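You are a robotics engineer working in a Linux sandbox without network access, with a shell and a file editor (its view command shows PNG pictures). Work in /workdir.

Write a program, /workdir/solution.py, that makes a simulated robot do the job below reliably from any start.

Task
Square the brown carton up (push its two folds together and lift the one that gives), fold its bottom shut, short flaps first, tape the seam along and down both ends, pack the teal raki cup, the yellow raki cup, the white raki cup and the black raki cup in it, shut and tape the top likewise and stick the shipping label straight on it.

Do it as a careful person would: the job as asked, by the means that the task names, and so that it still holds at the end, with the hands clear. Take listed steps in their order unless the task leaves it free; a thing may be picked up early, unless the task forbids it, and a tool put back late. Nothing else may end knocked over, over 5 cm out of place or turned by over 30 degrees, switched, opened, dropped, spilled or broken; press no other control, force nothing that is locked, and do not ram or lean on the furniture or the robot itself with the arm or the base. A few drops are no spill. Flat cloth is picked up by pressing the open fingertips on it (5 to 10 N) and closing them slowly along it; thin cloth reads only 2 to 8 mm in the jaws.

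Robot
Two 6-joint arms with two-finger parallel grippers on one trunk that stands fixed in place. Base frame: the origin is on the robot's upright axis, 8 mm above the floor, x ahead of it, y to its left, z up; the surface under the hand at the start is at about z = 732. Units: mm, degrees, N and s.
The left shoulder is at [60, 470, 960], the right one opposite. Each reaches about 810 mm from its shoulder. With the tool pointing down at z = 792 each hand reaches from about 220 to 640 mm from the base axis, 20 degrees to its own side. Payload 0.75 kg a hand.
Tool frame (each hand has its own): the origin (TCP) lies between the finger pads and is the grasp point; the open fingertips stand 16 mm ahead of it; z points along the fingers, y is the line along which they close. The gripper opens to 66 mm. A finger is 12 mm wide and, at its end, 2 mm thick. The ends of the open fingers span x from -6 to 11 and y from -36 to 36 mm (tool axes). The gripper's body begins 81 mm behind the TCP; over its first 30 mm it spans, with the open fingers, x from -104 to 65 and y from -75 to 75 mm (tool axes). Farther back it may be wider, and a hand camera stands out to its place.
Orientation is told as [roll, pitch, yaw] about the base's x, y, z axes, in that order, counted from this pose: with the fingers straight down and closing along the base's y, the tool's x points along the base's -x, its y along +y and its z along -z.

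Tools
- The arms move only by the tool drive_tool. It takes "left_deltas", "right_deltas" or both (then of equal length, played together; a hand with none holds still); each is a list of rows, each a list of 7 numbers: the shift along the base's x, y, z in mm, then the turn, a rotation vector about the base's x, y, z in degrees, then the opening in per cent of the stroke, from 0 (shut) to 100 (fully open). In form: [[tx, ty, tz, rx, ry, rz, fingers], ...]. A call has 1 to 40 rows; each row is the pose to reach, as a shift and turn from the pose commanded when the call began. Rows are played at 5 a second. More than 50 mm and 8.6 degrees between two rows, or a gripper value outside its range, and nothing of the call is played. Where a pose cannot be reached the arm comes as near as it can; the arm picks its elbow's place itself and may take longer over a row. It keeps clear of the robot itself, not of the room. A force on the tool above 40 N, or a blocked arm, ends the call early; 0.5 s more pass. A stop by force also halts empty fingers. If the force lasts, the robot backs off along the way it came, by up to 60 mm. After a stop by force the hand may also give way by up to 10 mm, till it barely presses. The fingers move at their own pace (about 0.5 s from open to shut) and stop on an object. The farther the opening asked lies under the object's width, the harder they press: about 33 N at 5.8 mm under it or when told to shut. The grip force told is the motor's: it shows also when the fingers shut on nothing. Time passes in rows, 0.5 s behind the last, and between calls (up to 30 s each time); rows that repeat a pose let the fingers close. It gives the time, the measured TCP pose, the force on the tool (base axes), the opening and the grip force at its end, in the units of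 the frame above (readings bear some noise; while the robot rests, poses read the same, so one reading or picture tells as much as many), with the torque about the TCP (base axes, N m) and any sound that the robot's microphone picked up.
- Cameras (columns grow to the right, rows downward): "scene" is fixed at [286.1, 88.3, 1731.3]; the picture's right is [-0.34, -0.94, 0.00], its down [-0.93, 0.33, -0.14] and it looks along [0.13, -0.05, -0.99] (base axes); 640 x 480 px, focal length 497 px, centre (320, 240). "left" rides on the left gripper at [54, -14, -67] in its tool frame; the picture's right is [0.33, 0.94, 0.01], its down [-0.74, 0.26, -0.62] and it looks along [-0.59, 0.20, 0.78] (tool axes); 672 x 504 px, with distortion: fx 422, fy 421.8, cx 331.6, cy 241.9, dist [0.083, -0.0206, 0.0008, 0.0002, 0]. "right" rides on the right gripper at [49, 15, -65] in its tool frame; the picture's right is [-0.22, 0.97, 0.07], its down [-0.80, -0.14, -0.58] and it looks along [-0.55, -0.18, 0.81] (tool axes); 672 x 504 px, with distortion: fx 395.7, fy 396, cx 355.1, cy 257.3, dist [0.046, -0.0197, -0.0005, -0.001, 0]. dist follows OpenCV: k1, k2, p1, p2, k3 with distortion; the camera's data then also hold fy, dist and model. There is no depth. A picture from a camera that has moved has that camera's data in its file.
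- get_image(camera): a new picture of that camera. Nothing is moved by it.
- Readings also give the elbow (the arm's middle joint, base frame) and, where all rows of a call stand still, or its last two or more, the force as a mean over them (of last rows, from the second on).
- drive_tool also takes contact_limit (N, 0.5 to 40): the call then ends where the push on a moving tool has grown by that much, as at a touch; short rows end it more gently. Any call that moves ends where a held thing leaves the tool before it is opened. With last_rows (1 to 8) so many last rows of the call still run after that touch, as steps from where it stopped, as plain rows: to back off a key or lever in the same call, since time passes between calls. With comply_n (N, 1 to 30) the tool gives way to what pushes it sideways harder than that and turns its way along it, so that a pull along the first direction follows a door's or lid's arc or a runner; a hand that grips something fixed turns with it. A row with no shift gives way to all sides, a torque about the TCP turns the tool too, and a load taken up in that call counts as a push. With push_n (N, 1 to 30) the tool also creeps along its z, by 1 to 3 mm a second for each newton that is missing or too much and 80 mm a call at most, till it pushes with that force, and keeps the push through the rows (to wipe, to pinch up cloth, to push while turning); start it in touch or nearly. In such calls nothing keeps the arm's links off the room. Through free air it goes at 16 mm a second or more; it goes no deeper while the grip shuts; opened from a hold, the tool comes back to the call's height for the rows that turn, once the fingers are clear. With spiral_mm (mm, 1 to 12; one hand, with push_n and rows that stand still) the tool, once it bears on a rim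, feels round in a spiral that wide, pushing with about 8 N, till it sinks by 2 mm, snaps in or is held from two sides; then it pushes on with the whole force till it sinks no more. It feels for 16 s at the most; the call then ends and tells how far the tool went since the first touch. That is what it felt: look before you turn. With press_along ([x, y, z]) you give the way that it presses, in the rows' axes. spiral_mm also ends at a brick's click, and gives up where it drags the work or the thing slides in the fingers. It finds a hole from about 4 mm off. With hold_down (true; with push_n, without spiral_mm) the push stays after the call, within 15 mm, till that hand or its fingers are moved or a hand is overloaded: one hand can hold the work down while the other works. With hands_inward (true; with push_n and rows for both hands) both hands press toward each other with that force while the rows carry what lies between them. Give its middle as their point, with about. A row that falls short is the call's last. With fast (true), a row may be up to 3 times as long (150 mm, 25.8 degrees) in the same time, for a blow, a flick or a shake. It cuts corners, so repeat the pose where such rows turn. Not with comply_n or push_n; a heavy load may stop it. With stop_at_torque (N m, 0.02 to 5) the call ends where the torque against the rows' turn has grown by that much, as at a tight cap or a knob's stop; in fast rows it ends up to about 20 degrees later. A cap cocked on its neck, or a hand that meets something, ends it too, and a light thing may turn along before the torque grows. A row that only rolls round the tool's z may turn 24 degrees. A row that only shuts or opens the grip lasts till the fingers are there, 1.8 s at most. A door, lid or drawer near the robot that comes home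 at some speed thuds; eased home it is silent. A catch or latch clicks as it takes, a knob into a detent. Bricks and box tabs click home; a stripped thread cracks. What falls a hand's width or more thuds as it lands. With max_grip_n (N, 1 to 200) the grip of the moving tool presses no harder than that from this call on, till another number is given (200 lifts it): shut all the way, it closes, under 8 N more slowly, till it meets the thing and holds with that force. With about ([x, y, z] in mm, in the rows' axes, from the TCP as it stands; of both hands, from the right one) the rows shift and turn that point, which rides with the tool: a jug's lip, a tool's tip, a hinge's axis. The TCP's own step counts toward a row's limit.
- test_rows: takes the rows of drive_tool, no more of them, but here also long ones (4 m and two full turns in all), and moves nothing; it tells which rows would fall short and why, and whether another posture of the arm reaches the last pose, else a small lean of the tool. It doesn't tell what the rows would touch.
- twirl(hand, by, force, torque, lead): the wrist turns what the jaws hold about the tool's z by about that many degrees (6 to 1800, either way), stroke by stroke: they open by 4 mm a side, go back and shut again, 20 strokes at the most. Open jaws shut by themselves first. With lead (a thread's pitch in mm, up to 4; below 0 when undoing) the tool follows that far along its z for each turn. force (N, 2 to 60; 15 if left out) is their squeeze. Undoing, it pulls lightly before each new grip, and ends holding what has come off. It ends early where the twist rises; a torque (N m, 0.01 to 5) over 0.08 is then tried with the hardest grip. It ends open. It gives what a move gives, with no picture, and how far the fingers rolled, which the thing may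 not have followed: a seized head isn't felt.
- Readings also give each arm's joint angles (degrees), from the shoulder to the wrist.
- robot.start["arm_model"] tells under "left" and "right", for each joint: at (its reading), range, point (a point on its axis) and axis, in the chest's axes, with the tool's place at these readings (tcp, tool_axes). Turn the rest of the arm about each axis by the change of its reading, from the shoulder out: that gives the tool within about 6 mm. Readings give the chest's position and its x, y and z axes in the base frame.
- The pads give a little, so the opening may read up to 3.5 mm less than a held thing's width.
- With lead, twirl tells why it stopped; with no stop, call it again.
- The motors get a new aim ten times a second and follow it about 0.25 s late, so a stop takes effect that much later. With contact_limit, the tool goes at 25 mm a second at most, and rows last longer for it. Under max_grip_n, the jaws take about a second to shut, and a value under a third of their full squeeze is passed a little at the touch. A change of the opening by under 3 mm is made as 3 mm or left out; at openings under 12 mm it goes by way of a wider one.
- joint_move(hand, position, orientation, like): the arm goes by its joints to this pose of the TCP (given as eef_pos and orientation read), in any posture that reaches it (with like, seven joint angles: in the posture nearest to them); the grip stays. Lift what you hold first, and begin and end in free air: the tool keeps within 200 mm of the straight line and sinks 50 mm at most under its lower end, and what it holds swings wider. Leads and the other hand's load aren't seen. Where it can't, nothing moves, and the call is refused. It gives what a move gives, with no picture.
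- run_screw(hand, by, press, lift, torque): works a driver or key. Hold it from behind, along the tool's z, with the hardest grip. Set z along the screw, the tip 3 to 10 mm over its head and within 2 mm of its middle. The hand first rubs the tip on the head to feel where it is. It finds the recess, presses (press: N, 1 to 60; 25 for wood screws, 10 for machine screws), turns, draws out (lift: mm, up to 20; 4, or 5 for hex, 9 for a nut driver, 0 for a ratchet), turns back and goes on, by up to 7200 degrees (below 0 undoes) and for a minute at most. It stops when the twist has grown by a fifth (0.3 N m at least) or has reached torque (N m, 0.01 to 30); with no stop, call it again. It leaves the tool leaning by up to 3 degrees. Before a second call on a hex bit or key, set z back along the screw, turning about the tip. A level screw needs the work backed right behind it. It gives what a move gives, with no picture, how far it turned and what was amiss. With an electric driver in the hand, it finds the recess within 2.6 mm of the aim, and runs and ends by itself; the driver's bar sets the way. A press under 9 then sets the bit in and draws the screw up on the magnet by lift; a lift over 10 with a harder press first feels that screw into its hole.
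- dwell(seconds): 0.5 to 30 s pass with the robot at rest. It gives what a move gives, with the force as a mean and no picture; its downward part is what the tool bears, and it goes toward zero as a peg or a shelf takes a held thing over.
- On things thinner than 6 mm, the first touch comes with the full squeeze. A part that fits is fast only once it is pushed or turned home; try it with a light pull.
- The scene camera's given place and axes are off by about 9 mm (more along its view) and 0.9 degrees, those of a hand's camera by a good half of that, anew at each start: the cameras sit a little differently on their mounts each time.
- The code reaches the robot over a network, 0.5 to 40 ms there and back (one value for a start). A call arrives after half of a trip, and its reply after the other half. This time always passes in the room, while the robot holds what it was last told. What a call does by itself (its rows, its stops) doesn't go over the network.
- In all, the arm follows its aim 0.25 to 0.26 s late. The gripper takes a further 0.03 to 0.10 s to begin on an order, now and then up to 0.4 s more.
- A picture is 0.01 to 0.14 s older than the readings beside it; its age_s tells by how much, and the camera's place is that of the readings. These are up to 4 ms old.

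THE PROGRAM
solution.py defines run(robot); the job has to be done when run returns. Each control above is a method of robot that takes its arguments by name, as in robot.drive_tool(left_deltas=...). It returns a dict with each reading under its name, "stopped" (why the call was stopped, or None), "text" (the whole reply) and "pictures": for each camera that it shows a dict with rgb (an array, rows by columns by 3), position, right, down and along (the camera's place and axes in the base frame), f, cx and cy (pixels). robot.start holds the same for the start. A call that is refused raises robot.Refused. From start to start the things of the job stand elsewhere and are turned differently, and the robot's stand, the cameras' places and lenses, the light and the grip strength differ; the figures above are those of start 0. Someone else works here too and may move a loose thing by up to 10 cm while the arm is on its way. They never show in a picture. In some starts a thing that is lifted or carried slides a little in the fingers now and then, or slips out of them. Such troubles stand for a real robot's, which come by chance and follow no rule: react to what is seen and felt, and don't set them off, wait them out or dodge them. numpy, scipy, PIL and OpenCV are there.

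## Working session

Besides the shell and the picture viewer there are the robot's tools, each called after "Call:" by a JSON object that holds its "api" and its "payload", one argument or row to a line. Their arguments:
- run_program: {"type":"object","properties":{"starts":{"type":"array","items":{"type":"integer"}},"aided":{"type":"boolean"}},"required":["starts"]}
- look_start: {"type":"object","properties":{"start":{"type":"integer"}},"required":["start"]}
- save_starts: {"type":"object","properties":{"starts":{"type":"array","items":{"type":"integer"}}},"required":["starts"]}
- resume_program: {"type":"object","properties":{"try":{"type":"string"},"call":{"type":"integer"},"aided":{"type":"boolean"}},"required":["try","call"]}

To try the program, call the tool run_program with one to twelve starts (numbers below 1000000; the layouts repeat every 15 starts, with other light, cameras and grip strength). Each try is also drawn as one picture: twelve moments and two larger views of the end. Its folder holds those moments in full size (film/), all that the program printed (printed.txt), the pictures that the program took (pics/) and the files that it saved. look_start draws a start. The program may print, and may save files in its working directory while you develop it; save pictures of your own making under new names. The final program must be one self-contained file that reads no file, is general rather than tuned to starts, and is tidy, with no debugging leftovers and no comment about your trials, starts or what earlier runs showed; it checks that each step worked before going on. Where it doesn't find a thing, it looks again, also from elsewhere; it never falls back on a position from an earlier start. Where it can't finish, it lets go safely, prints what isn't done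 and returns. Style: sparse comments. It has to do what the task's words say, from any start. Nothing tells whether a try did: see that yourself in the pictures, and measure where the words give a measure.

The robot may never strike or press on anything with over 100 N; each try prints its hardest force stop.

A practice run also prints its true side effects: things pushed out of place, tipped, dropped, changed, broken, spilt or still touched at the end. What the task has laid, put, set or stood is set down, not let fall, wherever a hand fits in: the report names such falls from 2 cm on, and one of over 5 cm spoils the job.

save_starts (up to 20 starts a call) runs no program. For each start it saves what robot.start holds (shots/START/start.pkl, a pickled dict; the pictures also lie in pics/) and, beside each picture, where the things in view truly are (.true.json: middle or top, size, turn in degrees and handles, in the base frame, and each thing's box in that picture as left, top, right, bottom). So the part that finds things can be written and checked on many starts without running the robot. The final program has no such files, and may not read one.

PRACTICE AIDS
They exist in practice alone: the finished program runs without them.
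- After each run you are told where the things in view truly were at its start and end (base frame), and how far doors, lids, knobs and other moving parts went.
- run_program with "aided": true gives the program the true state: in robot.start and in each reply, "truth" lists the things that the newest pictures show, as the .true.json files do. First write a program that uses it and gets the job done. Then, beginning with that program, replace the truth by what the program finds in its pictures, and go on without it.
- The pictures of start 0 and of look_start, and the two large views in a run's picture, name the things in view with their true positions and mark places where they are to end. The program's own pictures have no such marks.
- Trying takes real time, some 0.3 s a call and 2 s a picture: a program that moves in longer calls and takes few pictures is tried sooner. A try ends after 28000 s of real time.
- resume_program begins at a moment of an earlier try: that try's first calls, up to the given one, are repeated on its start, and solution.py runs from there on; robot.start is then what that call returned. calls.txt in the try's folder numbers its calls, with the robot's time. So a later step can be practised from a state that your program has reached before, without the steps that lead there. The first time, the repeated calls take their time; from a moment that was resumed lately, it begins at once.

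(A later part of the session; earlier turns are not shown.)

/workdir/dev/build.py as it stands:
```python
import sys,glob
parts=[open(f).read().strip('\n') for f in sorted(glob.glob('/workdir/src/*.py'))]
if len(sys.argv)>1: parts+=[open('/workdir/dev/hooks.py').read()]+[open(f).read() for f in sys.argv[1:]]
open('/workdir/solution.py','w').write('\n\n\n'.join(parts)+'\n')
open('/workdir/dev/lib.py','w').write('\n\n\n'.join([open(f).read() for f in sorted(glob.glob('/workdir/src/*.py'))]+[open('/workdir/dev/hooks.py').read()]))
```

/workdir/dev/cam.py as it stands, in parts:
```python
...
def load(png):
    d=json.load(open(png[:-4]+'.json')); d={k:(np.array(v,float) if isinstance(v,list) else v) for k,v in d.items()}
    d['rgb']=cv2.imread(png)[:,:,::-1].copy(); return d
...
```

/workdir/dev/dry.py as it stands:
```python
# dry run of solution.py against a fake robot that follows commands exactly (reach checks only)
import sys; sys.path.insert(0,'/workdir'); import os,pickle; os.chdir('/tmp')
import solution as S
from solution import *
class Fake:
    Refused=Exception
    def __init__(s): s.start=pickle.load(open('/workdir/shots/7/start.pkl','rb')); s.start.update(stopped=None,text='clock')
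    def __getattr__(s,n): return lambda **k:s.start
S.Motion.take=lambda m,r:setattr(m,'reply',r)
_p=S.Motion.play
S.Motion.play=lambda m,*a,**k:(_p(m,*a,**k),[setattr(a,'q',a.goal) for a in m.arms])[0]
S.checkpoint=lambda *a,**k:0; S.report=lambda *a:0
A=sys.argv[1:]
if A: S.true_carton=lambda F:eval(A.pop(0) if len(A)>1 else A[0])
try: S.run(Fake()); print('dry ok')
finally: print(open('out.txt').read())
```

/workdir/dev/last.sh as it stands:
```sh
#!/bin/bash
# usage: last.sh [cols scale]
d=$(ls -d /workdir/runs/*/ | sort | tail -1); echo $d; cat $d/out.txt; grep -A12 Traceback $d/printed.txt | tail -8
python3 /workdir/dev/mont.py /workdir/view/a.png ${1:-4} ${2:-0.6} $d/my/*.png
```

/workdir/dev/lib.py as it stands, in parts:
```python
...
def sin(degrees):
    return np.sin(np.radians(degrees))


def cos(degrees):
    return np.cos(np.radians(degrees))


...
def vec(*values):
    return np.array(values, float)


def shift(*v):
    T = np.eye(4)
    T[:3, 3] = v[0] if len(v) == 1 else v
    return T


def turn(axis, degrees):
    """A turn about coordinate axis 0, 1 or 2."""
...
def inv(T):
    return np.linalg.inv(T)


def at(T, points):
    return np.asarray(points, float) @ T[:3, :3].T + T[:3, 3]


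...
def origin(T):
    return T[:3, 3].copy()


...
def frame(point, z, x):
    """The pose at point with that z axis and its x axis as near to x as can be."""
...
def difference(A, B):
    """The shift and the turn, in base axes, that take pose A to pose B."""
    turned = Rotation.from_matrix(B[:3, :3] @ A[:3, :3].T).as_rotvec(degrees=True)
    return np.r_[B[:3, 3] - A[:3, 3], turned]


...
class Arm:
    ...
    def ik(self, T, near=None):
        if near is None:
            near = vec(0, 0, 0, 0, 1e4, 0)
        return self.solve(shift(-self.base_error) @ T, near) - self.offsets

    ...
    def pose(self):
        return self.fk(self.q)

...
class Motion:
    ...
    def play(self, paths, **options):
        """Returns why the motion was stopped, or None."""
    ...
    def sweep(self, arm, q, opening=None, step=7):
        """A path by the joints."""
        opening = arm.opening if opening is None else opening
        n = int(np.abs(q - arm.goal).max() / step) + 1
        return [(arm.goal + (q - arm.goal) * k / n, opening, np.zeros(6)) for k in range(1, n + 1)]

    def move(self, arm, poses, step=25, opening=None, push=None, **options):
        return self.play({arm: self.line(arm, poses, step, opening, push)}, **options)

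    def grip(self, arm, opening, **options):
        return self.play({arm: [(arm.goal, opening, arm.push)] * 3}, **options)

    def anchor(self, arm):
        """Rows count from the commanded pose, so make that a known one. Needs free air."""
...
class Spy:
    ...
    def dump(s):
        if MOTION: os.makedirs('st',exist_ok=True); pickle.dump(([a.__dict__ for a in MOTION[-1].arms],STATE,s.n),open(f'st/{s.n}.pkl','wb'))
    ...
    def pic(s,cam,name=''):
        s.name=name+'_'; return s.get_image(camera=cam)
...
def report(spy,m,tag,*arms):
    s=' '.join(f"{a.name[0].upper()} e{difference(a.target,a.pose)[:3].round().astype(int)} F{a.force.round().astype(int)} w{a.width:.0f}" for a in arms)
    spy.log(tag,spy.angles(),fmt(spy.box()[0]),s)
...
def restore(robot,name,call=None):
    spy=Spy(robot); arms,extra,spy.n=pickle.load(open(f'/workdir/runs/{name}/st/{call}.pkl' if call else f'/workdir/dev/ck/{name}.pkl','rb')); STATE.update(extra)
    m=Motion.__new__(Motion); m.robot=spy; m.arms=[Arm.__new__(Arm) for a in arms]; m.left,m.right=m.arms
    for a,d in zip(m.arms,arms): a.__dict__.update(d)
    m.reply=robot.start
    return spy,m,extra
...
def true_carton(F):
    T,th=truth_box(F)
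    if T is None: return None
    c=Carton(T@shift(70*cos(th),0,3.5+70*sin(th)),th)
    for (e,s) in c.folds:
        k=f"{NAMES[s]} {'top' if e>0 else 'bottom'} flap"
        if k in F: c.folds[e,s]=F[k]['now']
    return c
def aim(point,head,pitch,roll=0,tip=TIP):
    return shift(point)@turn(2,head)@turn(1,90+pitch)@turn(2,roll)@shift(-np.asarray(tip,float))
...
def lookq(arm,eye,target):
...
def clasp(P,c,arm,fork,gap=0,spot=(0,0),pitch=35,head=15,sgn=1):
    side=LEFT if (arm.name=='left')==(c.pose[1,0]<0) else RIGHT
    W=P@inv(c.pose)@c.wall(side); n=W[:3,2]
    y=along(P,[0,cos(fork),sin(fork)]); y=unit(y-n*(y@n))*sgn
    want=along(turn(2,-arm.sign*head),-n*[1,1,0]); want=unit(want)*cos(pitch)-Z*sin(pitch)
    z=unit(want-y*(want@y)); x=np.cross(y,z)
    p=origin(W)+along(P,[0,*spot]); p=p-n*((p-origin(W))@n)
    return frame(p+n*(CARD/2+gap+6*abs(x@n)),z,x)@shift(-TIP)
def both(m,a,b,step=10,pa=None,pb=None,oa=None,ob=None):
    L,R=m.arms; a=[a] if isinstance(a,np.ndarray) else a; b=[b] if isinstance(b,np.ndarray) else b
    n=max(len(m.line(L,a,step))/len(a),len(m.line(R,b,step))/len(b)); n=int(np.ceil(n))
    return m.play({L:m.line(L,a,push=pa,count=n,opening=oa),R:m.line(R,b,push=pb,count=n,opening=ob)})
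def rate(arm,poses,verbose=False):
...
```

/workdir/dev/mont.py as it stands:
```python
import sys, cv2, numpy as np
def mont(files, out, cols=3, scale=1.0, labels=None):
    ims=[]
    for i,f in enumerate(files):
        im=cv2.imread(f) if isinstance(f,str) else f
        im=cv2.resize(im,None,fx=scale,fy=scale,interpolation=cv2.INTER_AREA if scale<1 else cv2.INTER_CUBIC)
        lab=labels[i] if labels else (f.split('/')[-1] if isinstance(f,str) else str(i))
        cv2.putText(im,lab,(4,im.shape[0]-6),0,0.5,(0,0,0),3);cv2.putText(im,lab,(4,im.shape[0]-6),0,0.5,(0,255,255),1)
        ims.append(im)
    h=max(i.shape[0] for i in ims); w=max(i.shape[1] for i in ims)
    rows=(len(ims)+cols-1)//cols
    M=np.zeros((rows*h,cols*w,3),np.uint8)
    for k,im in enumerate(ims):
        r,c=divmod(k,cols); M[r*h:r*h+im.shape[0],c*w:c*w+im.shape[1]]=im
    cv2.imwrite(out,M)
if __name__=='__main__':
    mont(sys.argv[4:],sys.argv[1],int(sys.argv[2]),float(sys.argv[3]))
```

View /workdir/view/a.png

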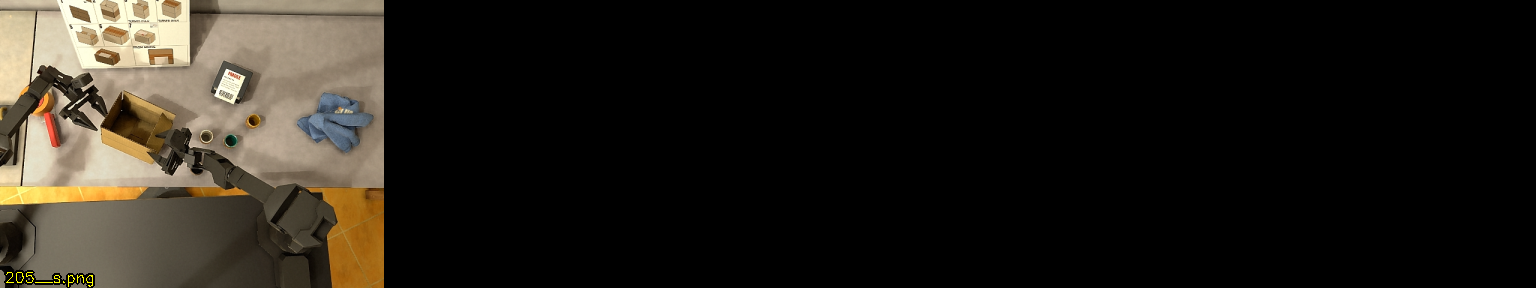

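```bash
cd /workdir && python3 - <<'E'
import json,glob,cv2,numpy as np
tiles=[]
for s in range(15):
    for f in sorted(glob.glob(f'shots/{s}/pics/*.true.json')):
        T=json.load(open(f)); T=T if isinstance(T,list) else T.get('things',T)
        im=cv2.imread(f.replace('.true.json','.png'))
        for t in T:
            if s==7 and 'scene' in f and ('cup' in t['name'] or 'label' in t['name'] or 'inside' in t['name']): print(t)
            if 'cup' in t['name'] and 'goal' not in t['name']:
                k=[k for k in t if 'box' in k]
                if not k: continue
                l,tp,r,b=map(int,t[k[0]])
                if 'scene' not in f and r-l>55 and b-tp>55 and l>2 and r<670 and tp>2 and b<502:
                    tiles.append((t['name'],cv2.resize(im[max(tp-8,0):b+8,max(l-8,0):r+8],(200,200),interpolation=cv2.INTER_CUBIC)))
tiles.sort(key=lambda t:t[0]); print(len(tiles)); tiles=[t[1] for t in tiles]
while len(tiles)%6: tiles.append(0*tiles[0])
cv2.imwrite('view/a.png',np.vstack([np.hstack(tiles[i:i+6]) for i in range(0,len(tiles),6)]))
E
```

```text
{'name': 'teal raki cup', 'centre': [374.0, -305.0, 774.0], 'size': [47.0, 45.0, 49.0], 'yaw': -58.0, 'tilt': 0, 'foot_top_z': [750.0, 799.0], 'box': [372, 224, 396, 248]}
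{'name': 'brown carton inside', 'top': [432.0, 71.0, 823.0], 'size': [178.0, 128.0], 'yaw': -90.0}
{'name': 'yellow raki cup', 'centre': [446.0, -394.0, 774.0], 'size': [47.0, 45.0, 49.0], 'yaw': 70.0, 'tilt': 0, 'foot_top_z': [750.0, 799.0], 'box': [409, 192, 434, 215]}
{'name': 'white raki cup', 'centre': [393.0, -216.0, 774.0], 'size': [47.0, 45.0, 49.0], 'yaw': 126.0, 'tilt': 0, 'foot_top_z': [750.0, 799.0], 'box': [332, 216, 355, 241]}
{'name': 'black raki cup', 'centre': [278.0, -176.0, 774.0], 'size': [47.0, 45.0, 49.0], 'yaw': 14.0, 'tilt': 0, 'foot_top_z': [750.0, 799.0], 'box': [316, 269, 340, 293]}
{'name': 'shipping label', 'centre': [570.0, -307.0, 825.0], 'size': [76.0, 114.0, 0.0], 'yaw': -116.0, 'tilt': 0, 'foot_top_z': [824.0, 826.0], 'box': [357, 115, 409, 173]}
{'name': 'label feeder', 'centre': [594.0, -319.0, 787.0], 'size': [120.0, 118.0, 75.0], 'yaw': -116.0, 'tilt': 0, 'foot_top_z': [750.0, 825.0], 'box': [351, 101, 422, 173]}
34
```

View /workdir/view/a.png

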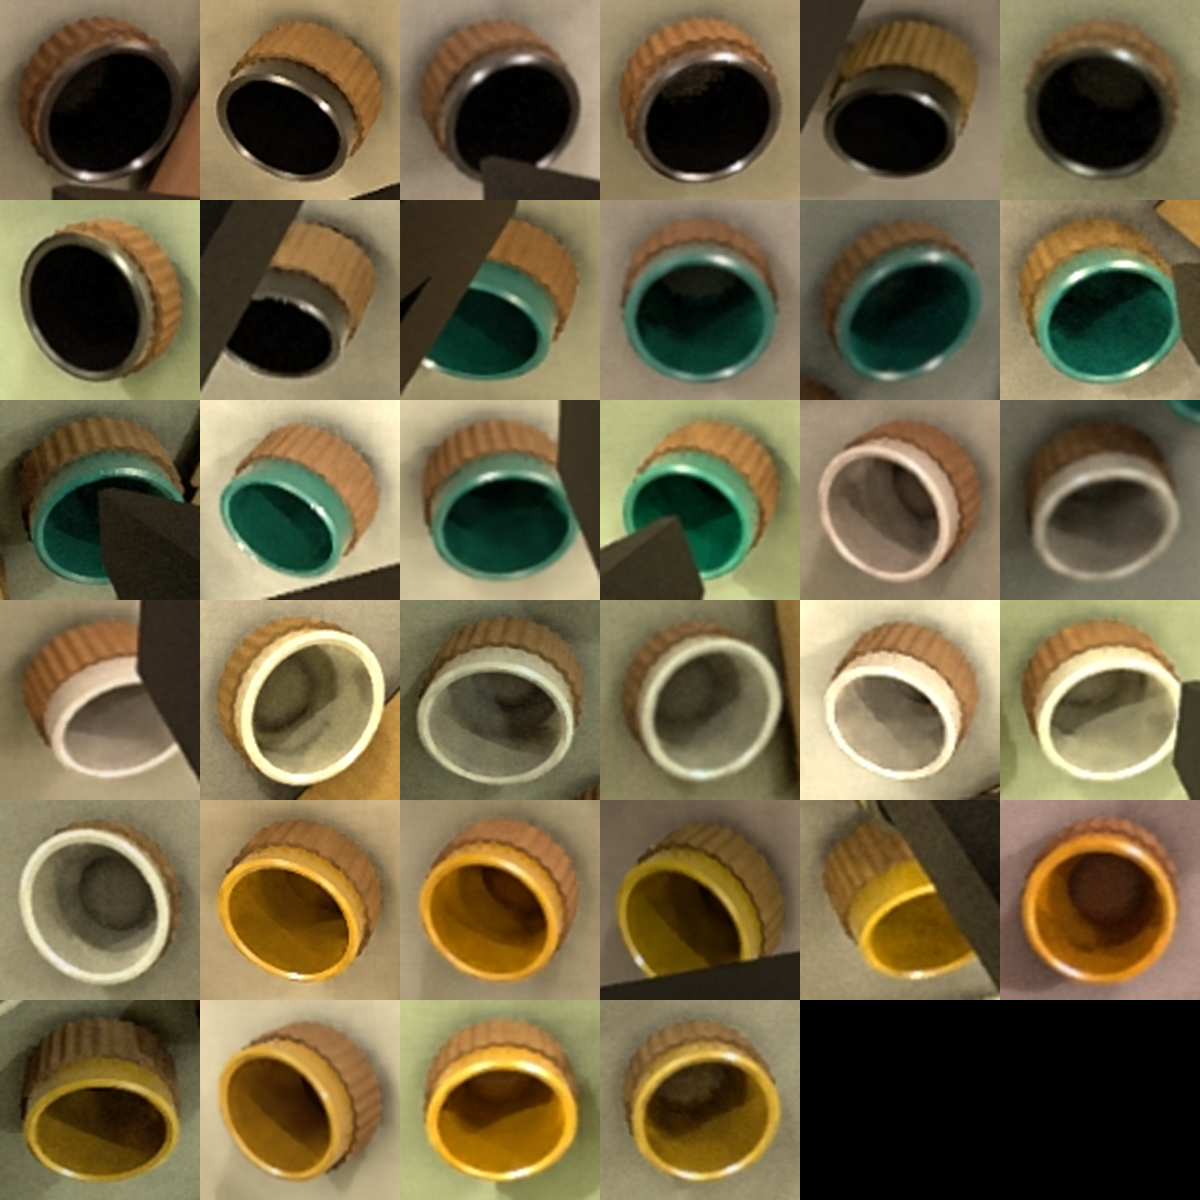

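```bash
cd /workdir && cat > exp/cup.py <<'E'
def run(robot):
    spy,m,e=restore(robot,'053_start7',209); L,R=m.arms; zt=749.7; c=true_carton(spy.fresh); u=c.pose[:3,0]
    for a in m.arms: a.goal=a.q
    both(m,shift(-u*50)@L.target,shift(u*50)@R.target,5); c=true_carton(spy.fresh); report(spy,m,'free')
    P0=c.pose.copy(); P1=shift(375,-15,zt+47.5)@turn(2,-90)@turn(0,90)
    A=lambda P,g=0:clasp(P,c,L,90,g,(17,0),35,15,-1); B=lambda P,g=0:clasp(P,c,R,90,g,(17,0),35,-15,1)
    both(m,A(P0,25),B(P0,25)); both(m,A(P0),B(P0),4)
    for P in (P0,shift(0,0,5)@P0,shift(0,0,5)@P1,P1): both(m,A(P),B(P),8,P[:3,0]*5,-P[:3,0]*5); report(spy,m,'carry',L,R)
    both(m,A(P,20),B(P,20),4); both(m,shift(0,0,150)@A(P,80),shift(0,0,150)@B(P,50),20); report(spy,m,'placed'); spy.log('PLACED')
    c=true_carton(spy.fresh); u=c.pose[:3,0]; w=c.pose[:3,2]; floor=origin(c.pose)-40.5*Z
    m.play({L:m.sweep(L,lookq(L,vec(400,170,1080),floor+60*Z),66)})
    for name,su,sw in (('white',-1,1),('black',1,1),('teal',-1,-1),('yellow',1,-1)):
        name+=' raki cup'; p=vec(*spy.truth[name]['centre'][:2],zt)
        def G(p,h=0,t=12): return frame(p-su*u*19.5+Z*(49+h),-Z*cos(t)+sw*w*sin(t),-sw*w)@shift(-1.5,0,0)
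        def log(tag): t=spy.fresh.get(name); report(spy,m,tag,R); spy.log('   ',t and (at(inv(R.pose),t['centre']).round(),at(inv(c.pose),t['centre']).round(),t['tilt']),R.q.round())
        m.play({R:m.sweep(R,R.ik(G(p,190)),30)}); m.move(R,G(p,40)); m.move(R,G(p),5); log('down'); m.grip(R,0,max_grip_n=15); log('grip')
        m.move(R,G(p,30),5); m.move(R,G(p,185,0)); log('up'); g=floor+su*u*34+sw*w*30
        m.move(R,[G(g,175,0),G(g,110,4)],15); m.move(R,G(g,60),8); log('in'); m.move(R,G(g,25),4); log('in2'); m.move(R,G(g,1),3); log('set'); spy.pic('left')
        m.grip(R,22); m.move(R,G(g,60),6); m.move(R,[G(g,110,4),G(g,150,0)],15); log('out')
    spy.pic('left'); spy.pic('scene'); spy.dump()
E
python3 dev/build.py exp/cup.py && python3 dev/dry.py "Carton(shift(390,40,797)@turn(2,-115)@turn(0,90),90)" "Carton(shift(390,40,797)@turn(2,-115)@turn(0,90),90)" "Carton(shift(375,-15,797)@turn(2,-90)@turn(0,90),90)" 2>&1 | tail -5
```

```text
         ~~~~~^^^^^^^^
  File "/workdir/solution.py", line 537, in run
    name+=' raki cup'; p=vec(*spy.truth[name]['centre'][:2],zt)
                              ~~~~~~~~~^^^^^^
KeyError: 'white raki cup'
```

```bash
cd /workdir && sed -i "s/s.start.update(stopped=None,text='clock')/s.start.update(stopped=None,text='clock',truth=json.load(open(sorted(__import__('glob').glob('\/workdir\/shots\/7\/pics\/*scene.true.json'))[0])))/" dev/dry.py && python3 dev/dry.py "Carton(shift(390,40,797)@turn(2,-115)@turn(0,90),90)" "Carton(shift(390,40,797)@turn(2,-115)@turn(0,90),90)" "Carton(shift(375,-15,797)@turn(2,-90)@turn(0,90),90)" 2>&1 | tail -5
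```

```text
                                                                                                    ~~~~~~^^^^^^^^^^^^^
  File "/workdir/solution.py", line 388, in note
    s.fresh={t['name'].replace('brown carton ',''):t for t in r.get('truth',[]) or []}; s.truth.update(s.fresh)
             ~^^^^^^^^
TypeError: string indices must be integers, not 'str'
```

```bash
cd /workdir && sed -i "s/scene.true.json'))\[0\])))/scene.true.json'))[0]))['things'])/" dev/dry.py && python3 dev/dry.py "Carton(shift(390,40,797)@turn(2,-115)@turn(0,90),90)" "Carton(shift(390,40,797)@turn(2,-115)@turn(0,90),90)" "Carton(shift(375,-15,797)@turn(2,-90)@turn(0,90),90)" 2>&1 | tail -5
```

```text
    return self.play({arm: self.line(arm, poses, step, opening, push)}, **options)
                           ~~~~~~~~~^^^^^^^^^^^^^^^^^^^^^^^^^^^^^^^^^
  File "/workdir/solution.py", line 271, in line
    raise Failed(f"the {arm.name} hand cannot reach {origin(T).round()} {q.round()}")
solution.Failed: the right hand cannot reach [406.  -0. 980.] [ 52.  58.  11.   3. 112.  57.]
```

```bash
cd /workdir && sed -i "s/G(g,175,0),G(g,110,4)/G(g,175,4-4*sw),G(g,110,7-3*sw)/; s/G(g,110,4),G(g,150,0)/G(g,110,7-3*sw),G(g,150,4-4*sw)/" exp/cup.py && python3 dev/build.py exp/cup.py && python3 dev/dry.py "Carton(shift(390,40,797)@turn(2,-115)@turn(0,90),90)" "Carton(shift(390,40,797)@turn(2,-115)@turn(0,90),90)" "Carton(shift(375,-15,797)@turn(2,-90)@turn(0,90),90)" 2>&1 | tail -5
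```

```text
    return self.play({arm: self.line(arm, poses, step, opening, push)}, **options)
                           ~~~~~~~~~^^^^^^^^^^^^^^^^^^^^^^^^^^^^^^^^^
  File "/workdir/solution.py", line 271, in line
    raise Failed(f"the {arm.name} hand cannot reach {origin(T).round()} {q.round()}")
solution.Failed: the right hand cannot reach [406.  -0. 981.] [ 55.  58.  11.  -4. 107.  58.]
```

```bash
cd /workdir && sed -i "s/shift(375,-15,zt/shift(370,-40,zt/; s/(17,0),35,-15,1)/(24,0),37,-15,1)/;s/(17,0),35,15,-1)/(24,0),37,15,-1)/" exp/cup.py && python3 dev/build.py exp/cup.py && python3 dev/dry.py "Carton(shift(390,40,797)@turn(2,-115)@turn(0,90),90)" "Carton(shift(390,40,797)@turn(2,-115)@turn(0,90),90)" "Carton(shift(370,-40,797)@turn(2,-90)@turn(0,90),90)" 2>&1 | tail -32 | grep -v '^#[0-9]* [a-z]'
```

```text
dry ok
#218 PLACED
#222     (array([  7., -19.,  24.]), array([176., -23., -23.]), 0) [  31.   32.   97.   10.   62. -148.]
#223     (array([  7., -19.,  24.]), array([176., -23., -23.]), 0) [  31.   32.   97.   10.   62. -148.]
#225     (array([  2., -20., 210.]), array([176., -23., -23.]), 0) [  34.   10.   91.    3.   79. -140.]
#227     (array([ 72., 191.,  78.]), array([176., -23., -23.]), 0) [  53.   45.   58.   13.   85. -123.]
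#228     (array([ 65., 191.,  44.]), array([176., -23., -23.]), 0) [  53.   48.   60.   13.   80. -124.]
#229     (array([ 60., 190.,  21.]), array([176., -23., -23.]), 0) [  53.   50.   61.   13.   77. -124.]
#233     (array([ 55., 190., 181.]), array([176., -23., -23.]), 0) [  57.   36.   56.    3.   88. -118.]
#236     (array([ 7., 20., 24.]), array([136., -23.,  92.]), 0) [  49.   27.  107.   15.   56. -132.]
#237     (array([ 7., 20., 24.]), array([136., -23.,  92.]), 0) [  49.   27.  107.   15.   56. -132.]
#239     (array([  1.,  20., 210.]), array([136., -23.,  92.]), 0) [  54.    6.   98.    3.   77. -120.]
#241     (array([-40., 122., 102.]), array([136., -23.,  92.]), 0) [  51.   40.   68.   13.   81. -126.]
#242     (array([-47., 121.,  68.]), array([136., -23.,  92.]), 0) [  51.   43.   70.   13.   76. -126.]
#243     (array([-52., 121.,  45.]), array([136., -23.,  92.]), 0) [  51.   45.   71.   13.   73. -127.]
#247     (array([-60., 121., 182.]), array([136., -23.,  92.]), 0) [  55.   30.   66.    3.   84. -120.]
#250     (array([ 7., 20., 24.]), array([265., -23.,  -4.]), 0) [ 27.  14. 129.  -9.  27.  43.]
#251     (array([ 7., 20., 24.]), array([265., -23.,  -4.]), 0) [ 27.  14. 129.  -9.  27.  43.]
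#253     (array([  2.,  19., 210.]), array([265., -23.,  -4.]), 0) [ 23.  -0. 105.   3.  76.  29.]
#255     (array([  46., -279.,   84.]), array([265., -23.,  -4.]), 0) [55. 42. 63. -7. 69. 64.]
#256     (array([  39., -280.,   50.]), array([265., -23.,  -4.]), 0) [55. 45. 65. -8. 64. 65.]
#257     (array([  34., -280.,   26.]), array([265., -23.,  -4.]), 0) [55. 47. 66. -8. 61. 65.]
#261     (array([  53., -280.,  176.]), array([265., -23.,  -4.]), 0) [54. 42. 47. -3. 88. 59.]
#264     (array([  7., -20.,  24.]), array([354., -23., -76.]), 0) [ 14.  21. 118.  -3.  31.  25.]
#265     (array([  7., -20.,  24.]), array([354., -23., -76.]), 0) [ 14.  21. 118.  -3.  31.  25.]
#267     (array([  2., -20., 210.]), array([354., -23., -76.]), 0) [12.  9. 93.  3. 79. 18.]
#269     (array([ -24., -340.,   99.]), array([354., -23., -76.]), 0) [53. 37. 72. -8. 64. 63.]
#270     (array([ -32., -340.,   65.]), array([354., -23., -76.]), 0) [53. 40. 74. -8. 60. 64.]
#271     (array([ -37., -339.,   41.]), array([354., -23., -76.]), 0) [53. 42. 75. -8. 57. 65.]
#275     (array([ -19., -339.,  186.]), array([354., -23., -76.]), 0) [52. 35. 58. -3. 82. 58.]
```

Call:
{"api": "resume_program", "payload": {
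  "try": "053_start7",
  "call": 209,
  "aided": true
}}

```text
start 7: the program ran to its end; ended at 616 s after 68 calls; force stops 1, the hardest at 42 N; side effects: none; picture: runs/055_start7/film.png
truly, at the start (base frame, mm): brown carton middle [472.0, 71.0, 751.0], turned -90.0 degrees; teal raki cup middle [374.0, -305.0, 774.0], turned -58.0 degrees; brown carton inside top [432.0, 71.0, 823.0], turned -90.0 degrees; yellow raki cup middle [446.0, -394.0, 774.0], turned 70.0 degrees; white raki cup middle [393.0, -216.0, 774.0], turned 126.0 degrees; black raki cup middle [278.0, -176.0, 774.0], turned 14.0 degrees; shipping label middle [570.0, -307.0, 825.0], turned -116.0 degrees; brown carton left bottom flap middle [394.0, 96.0, 758.0], turned to 0.0 degrees (shut 90.0, open 0.0); brown carton front bottom flap middle [390.0, 70.0, 751.0], turned to 0.0 degrees (shut 90.0, open 0.0); brown carton back bottom flap middle [391.0, -69.0, 760.0], turned to 0.0 degrees (shut 90.0, open 0.0); brown carton left wall middle [472.0, 96.0, 758.0], turned to 2.0 degrees (shut 90.0, open 0.0); brown carton back wall middle [473.0, -69.0, 760.0], turned to 178.0 degrees (shut 90.0, open 0.0); label feeder middle [594.0, -319.0, 787.0], turned -116.0 degrees; brown carton right wall middle [473.0, -94.0, 754.0], turned to 2.0 degrees (shut 90.0, open 0.0); brown carton left top flap middle [549.0, 97.0, 758.0], turned to 0.0 degrees (shut 90.0, open 0.0); brown carton front top flap middle [553.0, 71.0, 751.0], turned to 0.0 degrees (shut 90.0, open 0.0)
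truly, at the end (base frame, mm): brown carton middle [456.0, -26.0, 797.0], turned -84.0 degrees; teal raki cup middle [402.0, 3.0, 782.0], turned -76.0 degrees; brown carton inside top [384.0, -33.0, 757.0], turned -84.0 degrees; yellow raki cup middle [401.0, -49.0, 781.0], turned 82.0 degrees; white raki cup middle [351.0, 13.0, 782.0], turned 137.0 degrees; black raki cup middle [278.0, -176.0, 774.0], turned 14.0 degrees; shipping label middle [570.0, -307.0, 825.0], turned -116.0 degrees; brown carton front top flap middle [455.0, -26.0, 878.0], turned to 0.5 degrees (shut 90.0, open 0.0); brown carton right top flap middle [393.0, -117.0, 873.0], turned to 15.4 degrees (shut 90.0, open 0.0); brown carton back top flap middle [313.0, -34.0, 878.0], turned to 0.7 degrees (shut 90.0, open 0.0); brown carton left top flap middle [374.0, 67.0, 875.0], turned to -1.4 degrees (shut 90.0, open 0.0); brown carton right wall middle [394.0, -126.0, 797.0], turned to 92.5 degrees (shut 90.0, open 0.0); brown carton back wall middle [312.0, -34.0, 797.0], turned to 87.5 degrees (shut 90.0, open 0.0); brown carton left wall middle [374.0, 66.0, 797.0], turned to 92.5 degrees (shut 90.0, open 0.0); brown carton right bottom flap middle [392.0, -91.0, 755.0], turned to 89.8 degrees (shut 90.0, open 0.0); brown carton front bottom flap middle [420.0, -29.0, 752.0], turned to 90.1 degrees (shut 90.0, open 0.0)
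truly, parts that move: brown carton left bottom flap turns from 90 (shut) to 0 (open) degrees: 0 at the start, 0 to 0 on the way, 0 at the end; brown carton front bottom flap turns from 90 (shut) to 0 (open) degrees: 0 at the start, 0 to 90.2 on the way, 90.1 at the end; brown carton back bottom flap turns from 90 (shut) to 0 (open) degrees: 0 at the start, 0 to 90.2 on the way, 90.1 at the end; brown carton left wall turns from 90 (shut) to 0 (open) degrees: 2 at the start, 2 to 92.5 on the way, 92.5 at the end; brown carton back wall turns from 90 (shut) to 0 (open) degrees: 178 at the start, 87.5 to 178 on the way, 87.5 at the end; brown carton right wall turns from 90 (shut) to 0 (open) degrees: 2 at the start, 2 to 92.5 on the way, 92.5 at the end; brown carton left top flap turns from 90 (shut) to 0 (open) degrees: 0 at the start, -1.4 to 9.1 on the way, -1.4 at the end; brown carton front top flap turns from 90 (shut) to 0 (open) degrees: 0 at the start, 0 to 0.7 on the way, 0.5 at the end
```

```bash
cd /workdir && dev/last.sh 3 0.7 | cut -c1-170
```

```text
/workdir/runs/055_start7/
#210 free wall  92  92  88 bot LRFB   ?  90  90  90 top   1   4   0   0 [473  11 797][  90    0 -113] 
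#213 carry wall  92  92  88 bot LRFB   ?  90  90  90 top   1   4   0   0 [473  10 797][  90    0 -113] L e[-1 -2  0] F[ 6  6 -2] w60 R e[-3  1 -4] F[-4 -6  1] w60
#214 carry wall  92  92  88 bot LRFB   ?  90  90  90 top   1   4   0   0 [473  10 797][  90    0 -113] L e[-3 -2 -2] F[ 5  5 -1] w60 R e[-4  1 -4] F[-3 -6 -2] w60
#215 carry wall  92  92  88 bot LRFB   ?  90  90  90 top   1   4   0   0 [439 -42 797][ 90   0 -90] L e[-1  0 -2] F[ 2  5 -2] w60 R e[-3  2 -4] F[-2 -7  1] w60
#216 carry wall  92  92  88 bot LRFB   ?  90  90  90 top   1   4   0   0 [439 -41 797][ 90   0 -90] L e[-1  0 -1] F[1 6 2] w60 R e[-3  2 -2] F[-2 -7  2] w60
#218 placed wall  92  92  88 bot LRFB   ?  90  90  90 top   1   4   0   0 [439 -42 797][ 90   0 -90] 
#218 PLACED
#222 down wall  92  92  88 bot LRFB   ?  90  90  90 top   1   4   0   ? [439 -42 797][ 90   0 -90] R e[-1  2 -2] F[2 1 0] w30
#222     (array([  7., -17.,  22.]), array([177., -23., -27.]), 0) [  31.   32.   98.   11.   61. -148.]
#223 grip wall  92  92  88 bot LRFB   ?  90  90  90 top   1   4   0   ? [439 -42 797][ 90   0 -90] R e[-1  1 -4] F[ 0 -1  1] w5
#223     (array([  6., -20.,  20.]), array([175., -22., -26.]), 2) [  31.   32.   98.   10.   61. -148.]
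#225 up wall  92  92  88 bot LRFB   ?  90  90   ? top   1   4   0   0 [439 -42 797][ 90   0 -90] R e[-1 -1 -2] F[-1  0 -1] w5
#225     (array([  6., -21.,  19.]), array([177., 165., -31.]), 14) [  34.   10.   92.    3.   78. -141.]
#227 in wall  92  92  88 bot LRFB   ?  90  90  90 top   1   4   0   0 [439 -42 797][ 90   0 -90] R e[-1  0 -3] F[-2 -3 -1] w5
#227     (array([  6., -21.,  20.]), array([-35.,  45.,  30.]), 2) [  54.   45.   59.   13.   84. -123.]
#228 in2 wall  92  92  88 bot LRFB   ?  90  90  90 top   1   4   0   0 [439 -42 797][ 90   0 -90] R e[-1  1 -2] F[1 0 0] w5
#228     (array([  5., -21.,  20.]), array([-36.,  11.,  31.]), 2) [  53.   47.   61.   13.   79. -124.]
#229 set wall  92  92  88 bot LRFB   ?  90  90  90 top   1   4   0   0 [439 -42 797][ 90   0 -90] R e[-1  0 -2] F[1 0 0] w5
#229     (array([  6., -21.,  20.]), array([-36., -13.,  30.]), 2) [  53.   49.   62.   13.   76. -124.]
#233 out wall  92  92  88 bot LRFB   ?  90  90  90 top   1   4   0   0 [439 -42 797][ 90   0 -90] R e[-1  0 -1] F[ 1  0 -2] w22
#233     (array([  1., -21., 172.]), array([-36., -15.,  29.]), 0) [  57.   35.   58.    3.   87. -117.]
#236 >> stopped in row 8 (right hand): the force on the tool passed its limit at 42 N (the readings are from after the stop); the commanded pose is now the measured one
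#236 down wall  92   ?  88 bot LRFB   ?  90  90  90 top   1   4   0   0 [456 -22 797][ 90   0 -83] R e[0 0 0] F[0 0 5] w30
#236     (array([ 3., 34., 50.]), array([137., -23.,  88.]), 0) [  49.   23.  106.   15.   56. -133.]
#237 grip wall  92   ?  88 bot LRFB   ?  90  90  90 top   1   4   0   1 [456 -22 797][ 90   0 -83] R e[0 0 0] F[0 0 0] w1
#237     (array([ 3., 34., 50.]), array([137., -23.,  88.]), 0) [  49.   23.  106.   15.   56. -133.]
#239 up wall  92  92  88 bot LRFB   ?  90   ?  90 top   1   4   0   1 [456 -22 797][ 90   0 -83] R e[4 3 6] F[ 0  0 -1] w1
#239     (array([ -6.,  26., 215.]), array([137., -23.,  88.]), 0) [  54.    5.   97.    3.   77. -121.]
#241 in wall  92  92  88 bot LRFB   ?  90   ?  90 top   1   4   0   1 [456 -22 797][ 90   0 -83] R e[3 4 7] F[-3 -1  0] w1
#241     (array([-40., 128., 106.]), array([137., -23.,  88.]), 0) [  52.   39.   68.   13.   80. -125.]
#242 in2 wall  92   ?  88 bot LRFB   ?  90  90  90 top   1   4   0   1 [456 -22 797][ 90   0 -83] R e[ 4  5 10] F[-1  1 12] w1
#242     (array([-47., 128.,  75.]), array([137., -23.,  88.]), 0) [  52.   41.   70.   13.   76. -126.]
#243 set wall  92  92  88 bot LRFB   ?  90  90  90 top   1  18   ?   1 [456 -24 802][ 90   3 -83] R e[ 5 14 34] F[-3  3 24] w1
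#243     (array([-52., 140.,  69.]), array([137., -23.,  88.]), 0) [  52.   41.   70.   13.   73. -126.]
#247 out wall  92  92  88 bot LRFB   ?  90   ?  90 top  -1  12   0   1 [457 -25 797][ 90   0 -84] R e[4 4 5] F[0 0 0] w22
#247     (array([-63., 129., 184.]), array([137., -23.,  88.]), 0) [  55.   30.   66.    3.   84. -119.]
#250 down wall  92  92  88 bot LRFB   ?  90   ?   ? top  -1  12   0   1 [457 -25 797][ 90   0 -84] R e[5 3 6] F[1 0 1] w30
#250     (array([12., 17., 29.]), array([266., -23.,  -7.]), 0) [ 27.  14. 127.  -9.  31.  42.]
#251 grip wall  92  92  88 bot LRFB   ?  90   ?   ? top  -1  12   0   1 [457 -25 797][ 90   0 -84] R e[5 3 6] F[0 0 5] w4
#251     (array([ 8., 21., 29.]), array([262., -22., -11.]), 3) [ 27.  14. 127.  -9.  30.  43.]
#253 up wall  92  92  88 bot LRFB   ?   ?  90   ? top  -1  12   0   1 [457 -25 797][ 90   0 -84] R e[3 4 6] F[ 0  0 -2] w4
#253     (array([ 7., 20., 31.]), array([262., 161.,  -5.]), 13) [ 24.   1. 102.   3.  79.  30.]
#255 in wall  92  92  88 bot LRFB   ?   ?  90  90 top  -1  12   0   1 [457 -25 797][ 90   0 -84] R e[4 3 4] F[0 0 0] w4
#255     (array([ 7., 19., 31.]), array([-36.,  41., -35.]), 5) [55. 44. 59. -7. 73. 63.]
#256 in2 wall   ?  92  88 bot LRFB   ?  90  90  90 top  -1  12   0   1 [457 -25 797][ 90   0 -84] R e[4 3 5] F[ 0  0 -1] w4
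#256     (array([ 8., 20., 31.]), array([-37.,   7., -34.]), 5) [55. 46. 61. -7. 68. 64.]
#257 set wall  92  92  88 bot LRFB   ?  90  90  90 top  -1   ?   0   1 [457 -25 797][ 90   0 -84] R e[5 4 8] F[ 0 -1  4] w4
#257     (array([ 8., 19., 31.]), array([-37., -14., -35.]), 5) [55. 48. 62. -8. 65. 65.]
#261 out wall  92  92  88 bot LRFB   ?   ?  90  90 top  -1  12   0   1 [457 -25 797][ 90   0 -84] R e[3 4 5] F[-3 -4 -1] w22
#261     (array([ 21.,  15., 178.]), array([-30., -16., -36.]), 12) [54. 45. 40. -3. 93. 59.]
#264 down wall  92  92  88 bot LRFB   ?  90   ?   ? top  -1  12   0   1 [457 -25 797][ 90   0 -84] R e[5 2 7] F[0 1 1] w30
#264     (array([ 13., -21.,  30.]), array([355., -23., -79.]), 0) [ 15.  21. 115.  -4.  34.  26.]
#265 grip wall  92  92  88 bot LRFB   ?  90   ?   ? top  -1  12   0   1 [457 -25 797][ 90   0 -84] R e[4 2 6] F[-1  0  6] w4
#265     (array([  7., -20.,  29.]), array([354., -22., -83.]), 2) [ 15.  21. 116.  -4.  34.  26.]
#267 up wall   ?  92  88 bot LRFB   ?   ?  90  90 top  -1  12   0   1 [457 -25 797][ 90   0 -84] R e[3 4 4] F[-1  0 -1] w4
#267     (array([  8., -19.,  30.]), array([351., 161., -76.]), 13) [13. 11. 90.  3. 81. 19.]
#269 in wall  92   ?  88 bot LRFB   ?  90  90  90 top  -1  12   0   1 [457 -25 797][ 90   0 -84] R e[4 3 5] F[0 0 0] w4
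#269     (array([  7., -19.,  31.]), array([ 31.,  43., -34.]), 2) [53. 39. 69. -7. 68. 62.]
#270 in2 wall  92   ?  88 bot LRFB   ?  90  90  90 top  -1  13   0   1 [457 -25 797][ 90   0 -84] R e[4 5 7] F[0 1 3] w4
#270     (array([  7., -20.,  30.]), array([ 30.,  10., -34.]), 2) [53. 41. 71. -7. 63. 63.]
#271 set wall  92  92  88 bot LRFB   ?  90  90  90 top   ?  35   0   1 [457 -32 808][ 90   7 -84] R e[ 5 14 26] F[ 1  4 19] w4
#271     (array([  7., -19.,  31.]), array([ 19.,   4., -36.]), 4) [54. 42. 71. -8. 60. 64.]
#275 out wall  92  92  88 bot LRFB   ?  90  90   ? top  -1  15   0   1 [457 -25 797][ 90   0 -84] R e[3 4 9] F[-2 -2 -1] w22
#275     (array([ 22.,   2., 182.]), array([ 10., -16., -35.]), 13) [52. 37. 54. -3. 86. 58.]
```

View /workdir/view/a.png

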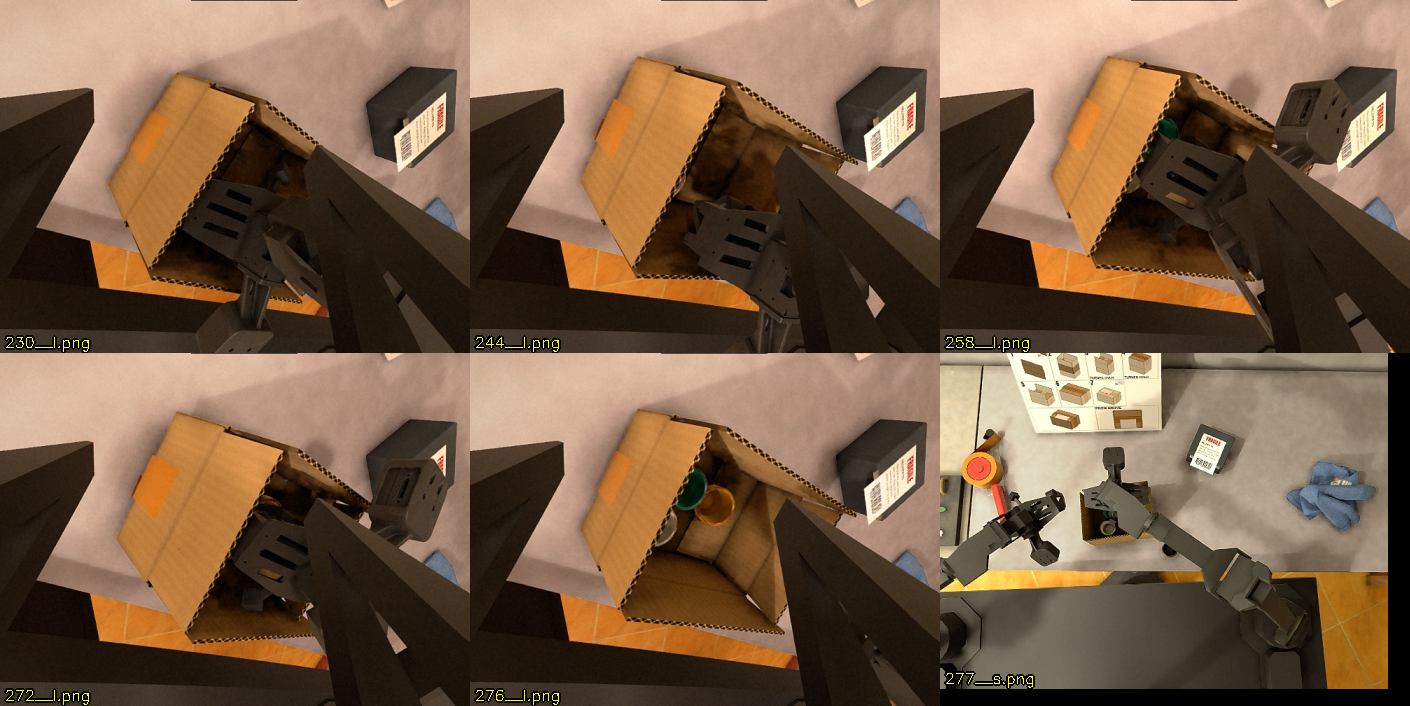

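```bash
cd /workdir
cat > exp/label.py <<'E'
def run(robot):
    spy,m,e=restore(robot,'049_start7',182); L,R=m.arms; zt=749.7; c=true_carton(spy.fresh)
    m.move(L,shift(0,30,100)@L.target); m.move(R,shift(-30,-120,60)@R.target)
    m.play({L:m.sweep(L,lookq(L,vec(560,60,1010),vec(720,0,820)),66)}); spy.pic('left','leaf')
    m.play({L:m.sweep(L,lookq(L,vec(470,-60,1080),vec(540,-290,825)),66)})
    B=shift(570,-307,825)@turn(2,-26); d=B[:3,0]
    m.play({R:m.sweep(R,lookq(R,at(B,[-110,-150,40]),at(B,[-30,0,-10])),66)}); spy.pic('right','side')
    m.move(R,shift(0,0,100)@R.target)
    G=lambda s,h=0,p=20:aim(at(B,[s,0,h]),-26,p,ROLL)
    def log(tag): t=spy.fresh.get('shipping label'); spy.log(tag,t and (at(inv(R.pose),t['centre']).round(),t['centre'],t['yaw'],t['tilt'],t['foot_top_z']),'e',difference(R.target,R.pose)[:3].round(),R.force,R.width,R.q.round())
    ROLL=90; r=rate(R,[G(-80,60),G(-80),G(-39),G(-60,80),G(-130,120)],True)
    m.play({R:m.sweep(R,r[3],24)}); m.move(R,G(-80)); spy.pic('right','before'); m.move(R,G(-39),5); log('at'); m.grip(R,0,max_grip_n=200); log('grip'); spy.pic('right','grip')
    for s,h in ((-45,3),(-60,10),(-90,25),(-130,50),(-130,120)):
        m.move(R,G(s,h),5); log(f's{s}')
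        if s in(-60,-130): spy.pic('right',f's{s}')
    spy.pic('left'); spy.dump()
E
python3 dev/build.py exp/label.py && python3 dev/dry.py "Carton(shift(390,40,797)@turn(2,-115)@turn(0,90),90)"  2>&1 | tail -12
```

```text
[(30, 62, array([  47.,   29.,  113.,  -86.,   65., -127.]), array([  54.,   19.,  114.,  -77.,   71., -135.])), (30, 61, array([ 47.,  29., 113.,  94., -64.,  53.]), array([ 54.,  19., 114., 103., -70.,  45.]))]
dry ok
#194 at (array([ 1., 13., 53.]), [570.0, -307.0, 825.0], -116.0, 0, [824.0, 826.0]) e [0. 0. 0.] [ 0.5 -0.5 -1.5] 65.9 [  41.   40.  108.  -94.   62. -119.]
#195 grip (array([ 1., 13., 53.]), [570.0, -307.0, 825.0], -116.0, 0, [824.0, 826.0]) e [0. 0. 0.] [ 0.5 -0.5 -1.5] 65.9 [  41.   40.  108.  -94.   62. -119.]
#197 s-45 (array([ 2., 13., 59.]), [570.0, -307.0, 825.0], -116.0, 0, [824.0, 826.0]) e [0. 0. 0.] [ 0.5 -0.5 -1.5] 65.9 [  42.   39.  109.  -93.   63. -120.]
#198 s-60 (array([ 1., 11., 76.]), [570.0, -307.0, 825.0], -116.0, 0, [824.0, 826.0]) e [0. 0. 0.] [ 0.5 -0.5 -1.5] 65.9 [  44.   37.  110.  -92.   64. -120.]
#200 s-90 (array([  2.,   7., 109.]), [570.0, -307.0, 825.0], -116.0, 0, [824.0, 826.0]) e [0. 0. 0.] [ 0.5 -0.5 -1.5] 65.9 [  48.   34.  113.  -88.   66. -121.]
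#201 s-130 (array([  1.,  -3., 155.]), [570.0, -307.0, 825.0], -116.0, 0, [824.0, 826.0]) e [0. 0. 0.] [ 0.5 -0.5 -1.5] 65.9 [  54.   29.  115.  -82.   70. -123.]
#203 s-130 (array([  1., -68., 179.]), [570.0, -307.0, 825.0], -116.0, 0, [824.0, 826.0]) e [0. 0. 0.] [ 0.5 -0.5 -1.5] 65.9 [  54.   19.  114.  -77.   71. -135.]
```

```bash
cd /workdir && sed -i 's/\[-110,-150,40\]/[-110,-170,110]/' exp/label.py && python3 dev/build.py exp/label.py && python3 dev/dry.py "Carton(shift(390,40,797)@turn(2,-115)@turn(0,90),90)"  2>&1 | grep -c 'dry ok'
```

```text
1
```

Call:
{"api": "resume_program", "payload": {
  "try": "049_start7",
  "call": 182,
  "aided": true
}}

```text
start 7: the program ran to its end; ended at 443 s after 23 calls; force stops 0; side effects: pk carton back bottom is still touched; picture: runs/056_start7/film.png
truly, at the start (base frame, mm): brown carton middle [472.0, 71.0, 751.0], turned -90.0 degrees; teal raki cup middle [374.0, -305.0, 774.0], turned -58.0 degrees; brown carton inside top [432.0, 71.0, 823.0], turned -90.0 degrees; yellow raki cup middle [446.0, -394.0, 774.0], turned 70.0 degrees; white raki cup middle [393.0, -216.0, 774.0], turned 126.0 degrees; black raki cup middle [278.0, -176.0, 774.0], turned 14.0 degrees; shipping label middle [570.0, -307.0, 825.0], turned -116.0 degrees; brown carton left bottom flap middle [394.0, 96.0, 758.0], turned to 0.0 degrees (shut 90.0, open 0.0); brown carton front bottom flap middle [390.0, 70.0, 751.0], turned to 0.0 degrees (shut 90.0, open 0.0); brown carton back bottom flap middle [391.0, -69.0, 760.0], turned to 0.0 degrees (shut 90.0, open 0.0); brown carton left wall middle [472.0, 96.0, 758.0], turned to 2.0 degrees (shut 90.0, open 0.0); brown carton back wall middle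 [473.0, -69.0, 760.0], turned to 178.0 degrees (shut 90.0, open 0.0); label feeder middle [594.0, -319.0, 787.0], turned -116.0 degrees; brown carton right wall middle [473.0, -94.0, 754.0], turned to 2.0 degrees (shut 90.0, open 0.0); brown carton left top flap middle [549.0, 97.0, 758.0], turned to 0.0 degrees (shut 90.0, open 0.0); brown carton front top flap middle [553.0, 71.0, 751.0], turned to 0.0 degrees (shut 90.0, open 0.0)
truly, at the end (base frame, mm): brown carton middle [283.0, 52.0, 866.0], turned -162.0 degrees; teal raki cup middle [374.0, -305.0, 774.0], turned -58.0 degrees; brown carton inside top [306.0, -17.0, 906.0], turned -162.0 degrees; yellow raki cup middle [446.0, -394.0, 774.0], turned 70.0 degrees; white raki cup middle [393.0, -216.0, 774.0], turned 126.0 degrees; black raki cup middle [278.0, -176.0, 774.0], turned 14.0 degrees; shipping label middle [570.0, -307.0, 825.0], turned -116.0 degrees; brown carton back bottom flap middle [323.0, -49.0, 912.0], turned to 90.3 degrees (shut 90.0, open 0.0); brown carton back wall middle [334.0, -83.0, 866.0], turned to 87.5 degrees (shut 90.0, open 0.0); brown carton front bottom flap middle [294.0, 18.0, 912.0], turned to 90.2 degrees (shut 90.0, open 0.0); brown carton back top flap middle [334.0, -83.0, 785.0], turned to -1.1 degrees (shut 90.0, open 0.0); brown carton right bottom flap middle [250.0, -33.0, 908.0], turned to 90.0 degrees (shut 90.0, open 0.0); brown carton right wall middle [217.0, -46.0, 866.0], turned to 92.5 degrees (shut 90.0, open 0.0); label feeder middle [594.0, -319.0, 787.0], turned -116.0 degrees; leaflet middle [780.0, 43.0, 882.0], turned -90.0 degrees; brown carton right top flap middle [217.0, -46.0, 789.0], turned to 0.0 degrees (shut 90.0, open 0.0)
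truly, parts that move: brown carton left bottom flap turns from 90 (shut) to 0 (open) degrees: 0 at the start, 0 to 90 on the way, 90 at the end; brown carton front bottom flap turns from 90 (shut) to 0 (open) degrees: 0 at the start, 0 to 90.3 on the way, 90.2 at the end; brown carton back bottom flap turns from 90 (shut) to 0 (open) degrees: 0 at the start, 0 to 90.3 on the way, 90.3 at the end; brown carton left wall turns from 90 (shut) to 0 (open) degrees: 2 at the start, 2 to 92.5 on the way, 92.5 at the end; brown carton back wall turns from 90 (shut) to 0 (open) degrees: 178 at the start, 87.5 to 178 on the way, 87.5 at the end; brown carton right wall turns from 90 (shut) to 0 (open) degrees: 2 at the start, 2 to 92.5 on the way, 92.5 at the end; brown carton left top flap turns from 90 (shut) to 0 (open) degrees: 0 at the start, 0 to 0 on the way, -0 at the end; brown carton front top flap turns from 90 (shut) to 0 (open) degrees: 0 at the start, 0 to 0 on the way, 0 at the end
[(30, 62, array([  47.,   29.,  113.,  -86.,   65., -127.]), array([  54.,   19.,  114.,  -77.,   71., -135.])), (30, 61, array([ 47.,  29., 113.,  94., -64.,  53.]), array([ 54.,  19., 114., 103., -70.,  45.]))]
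```

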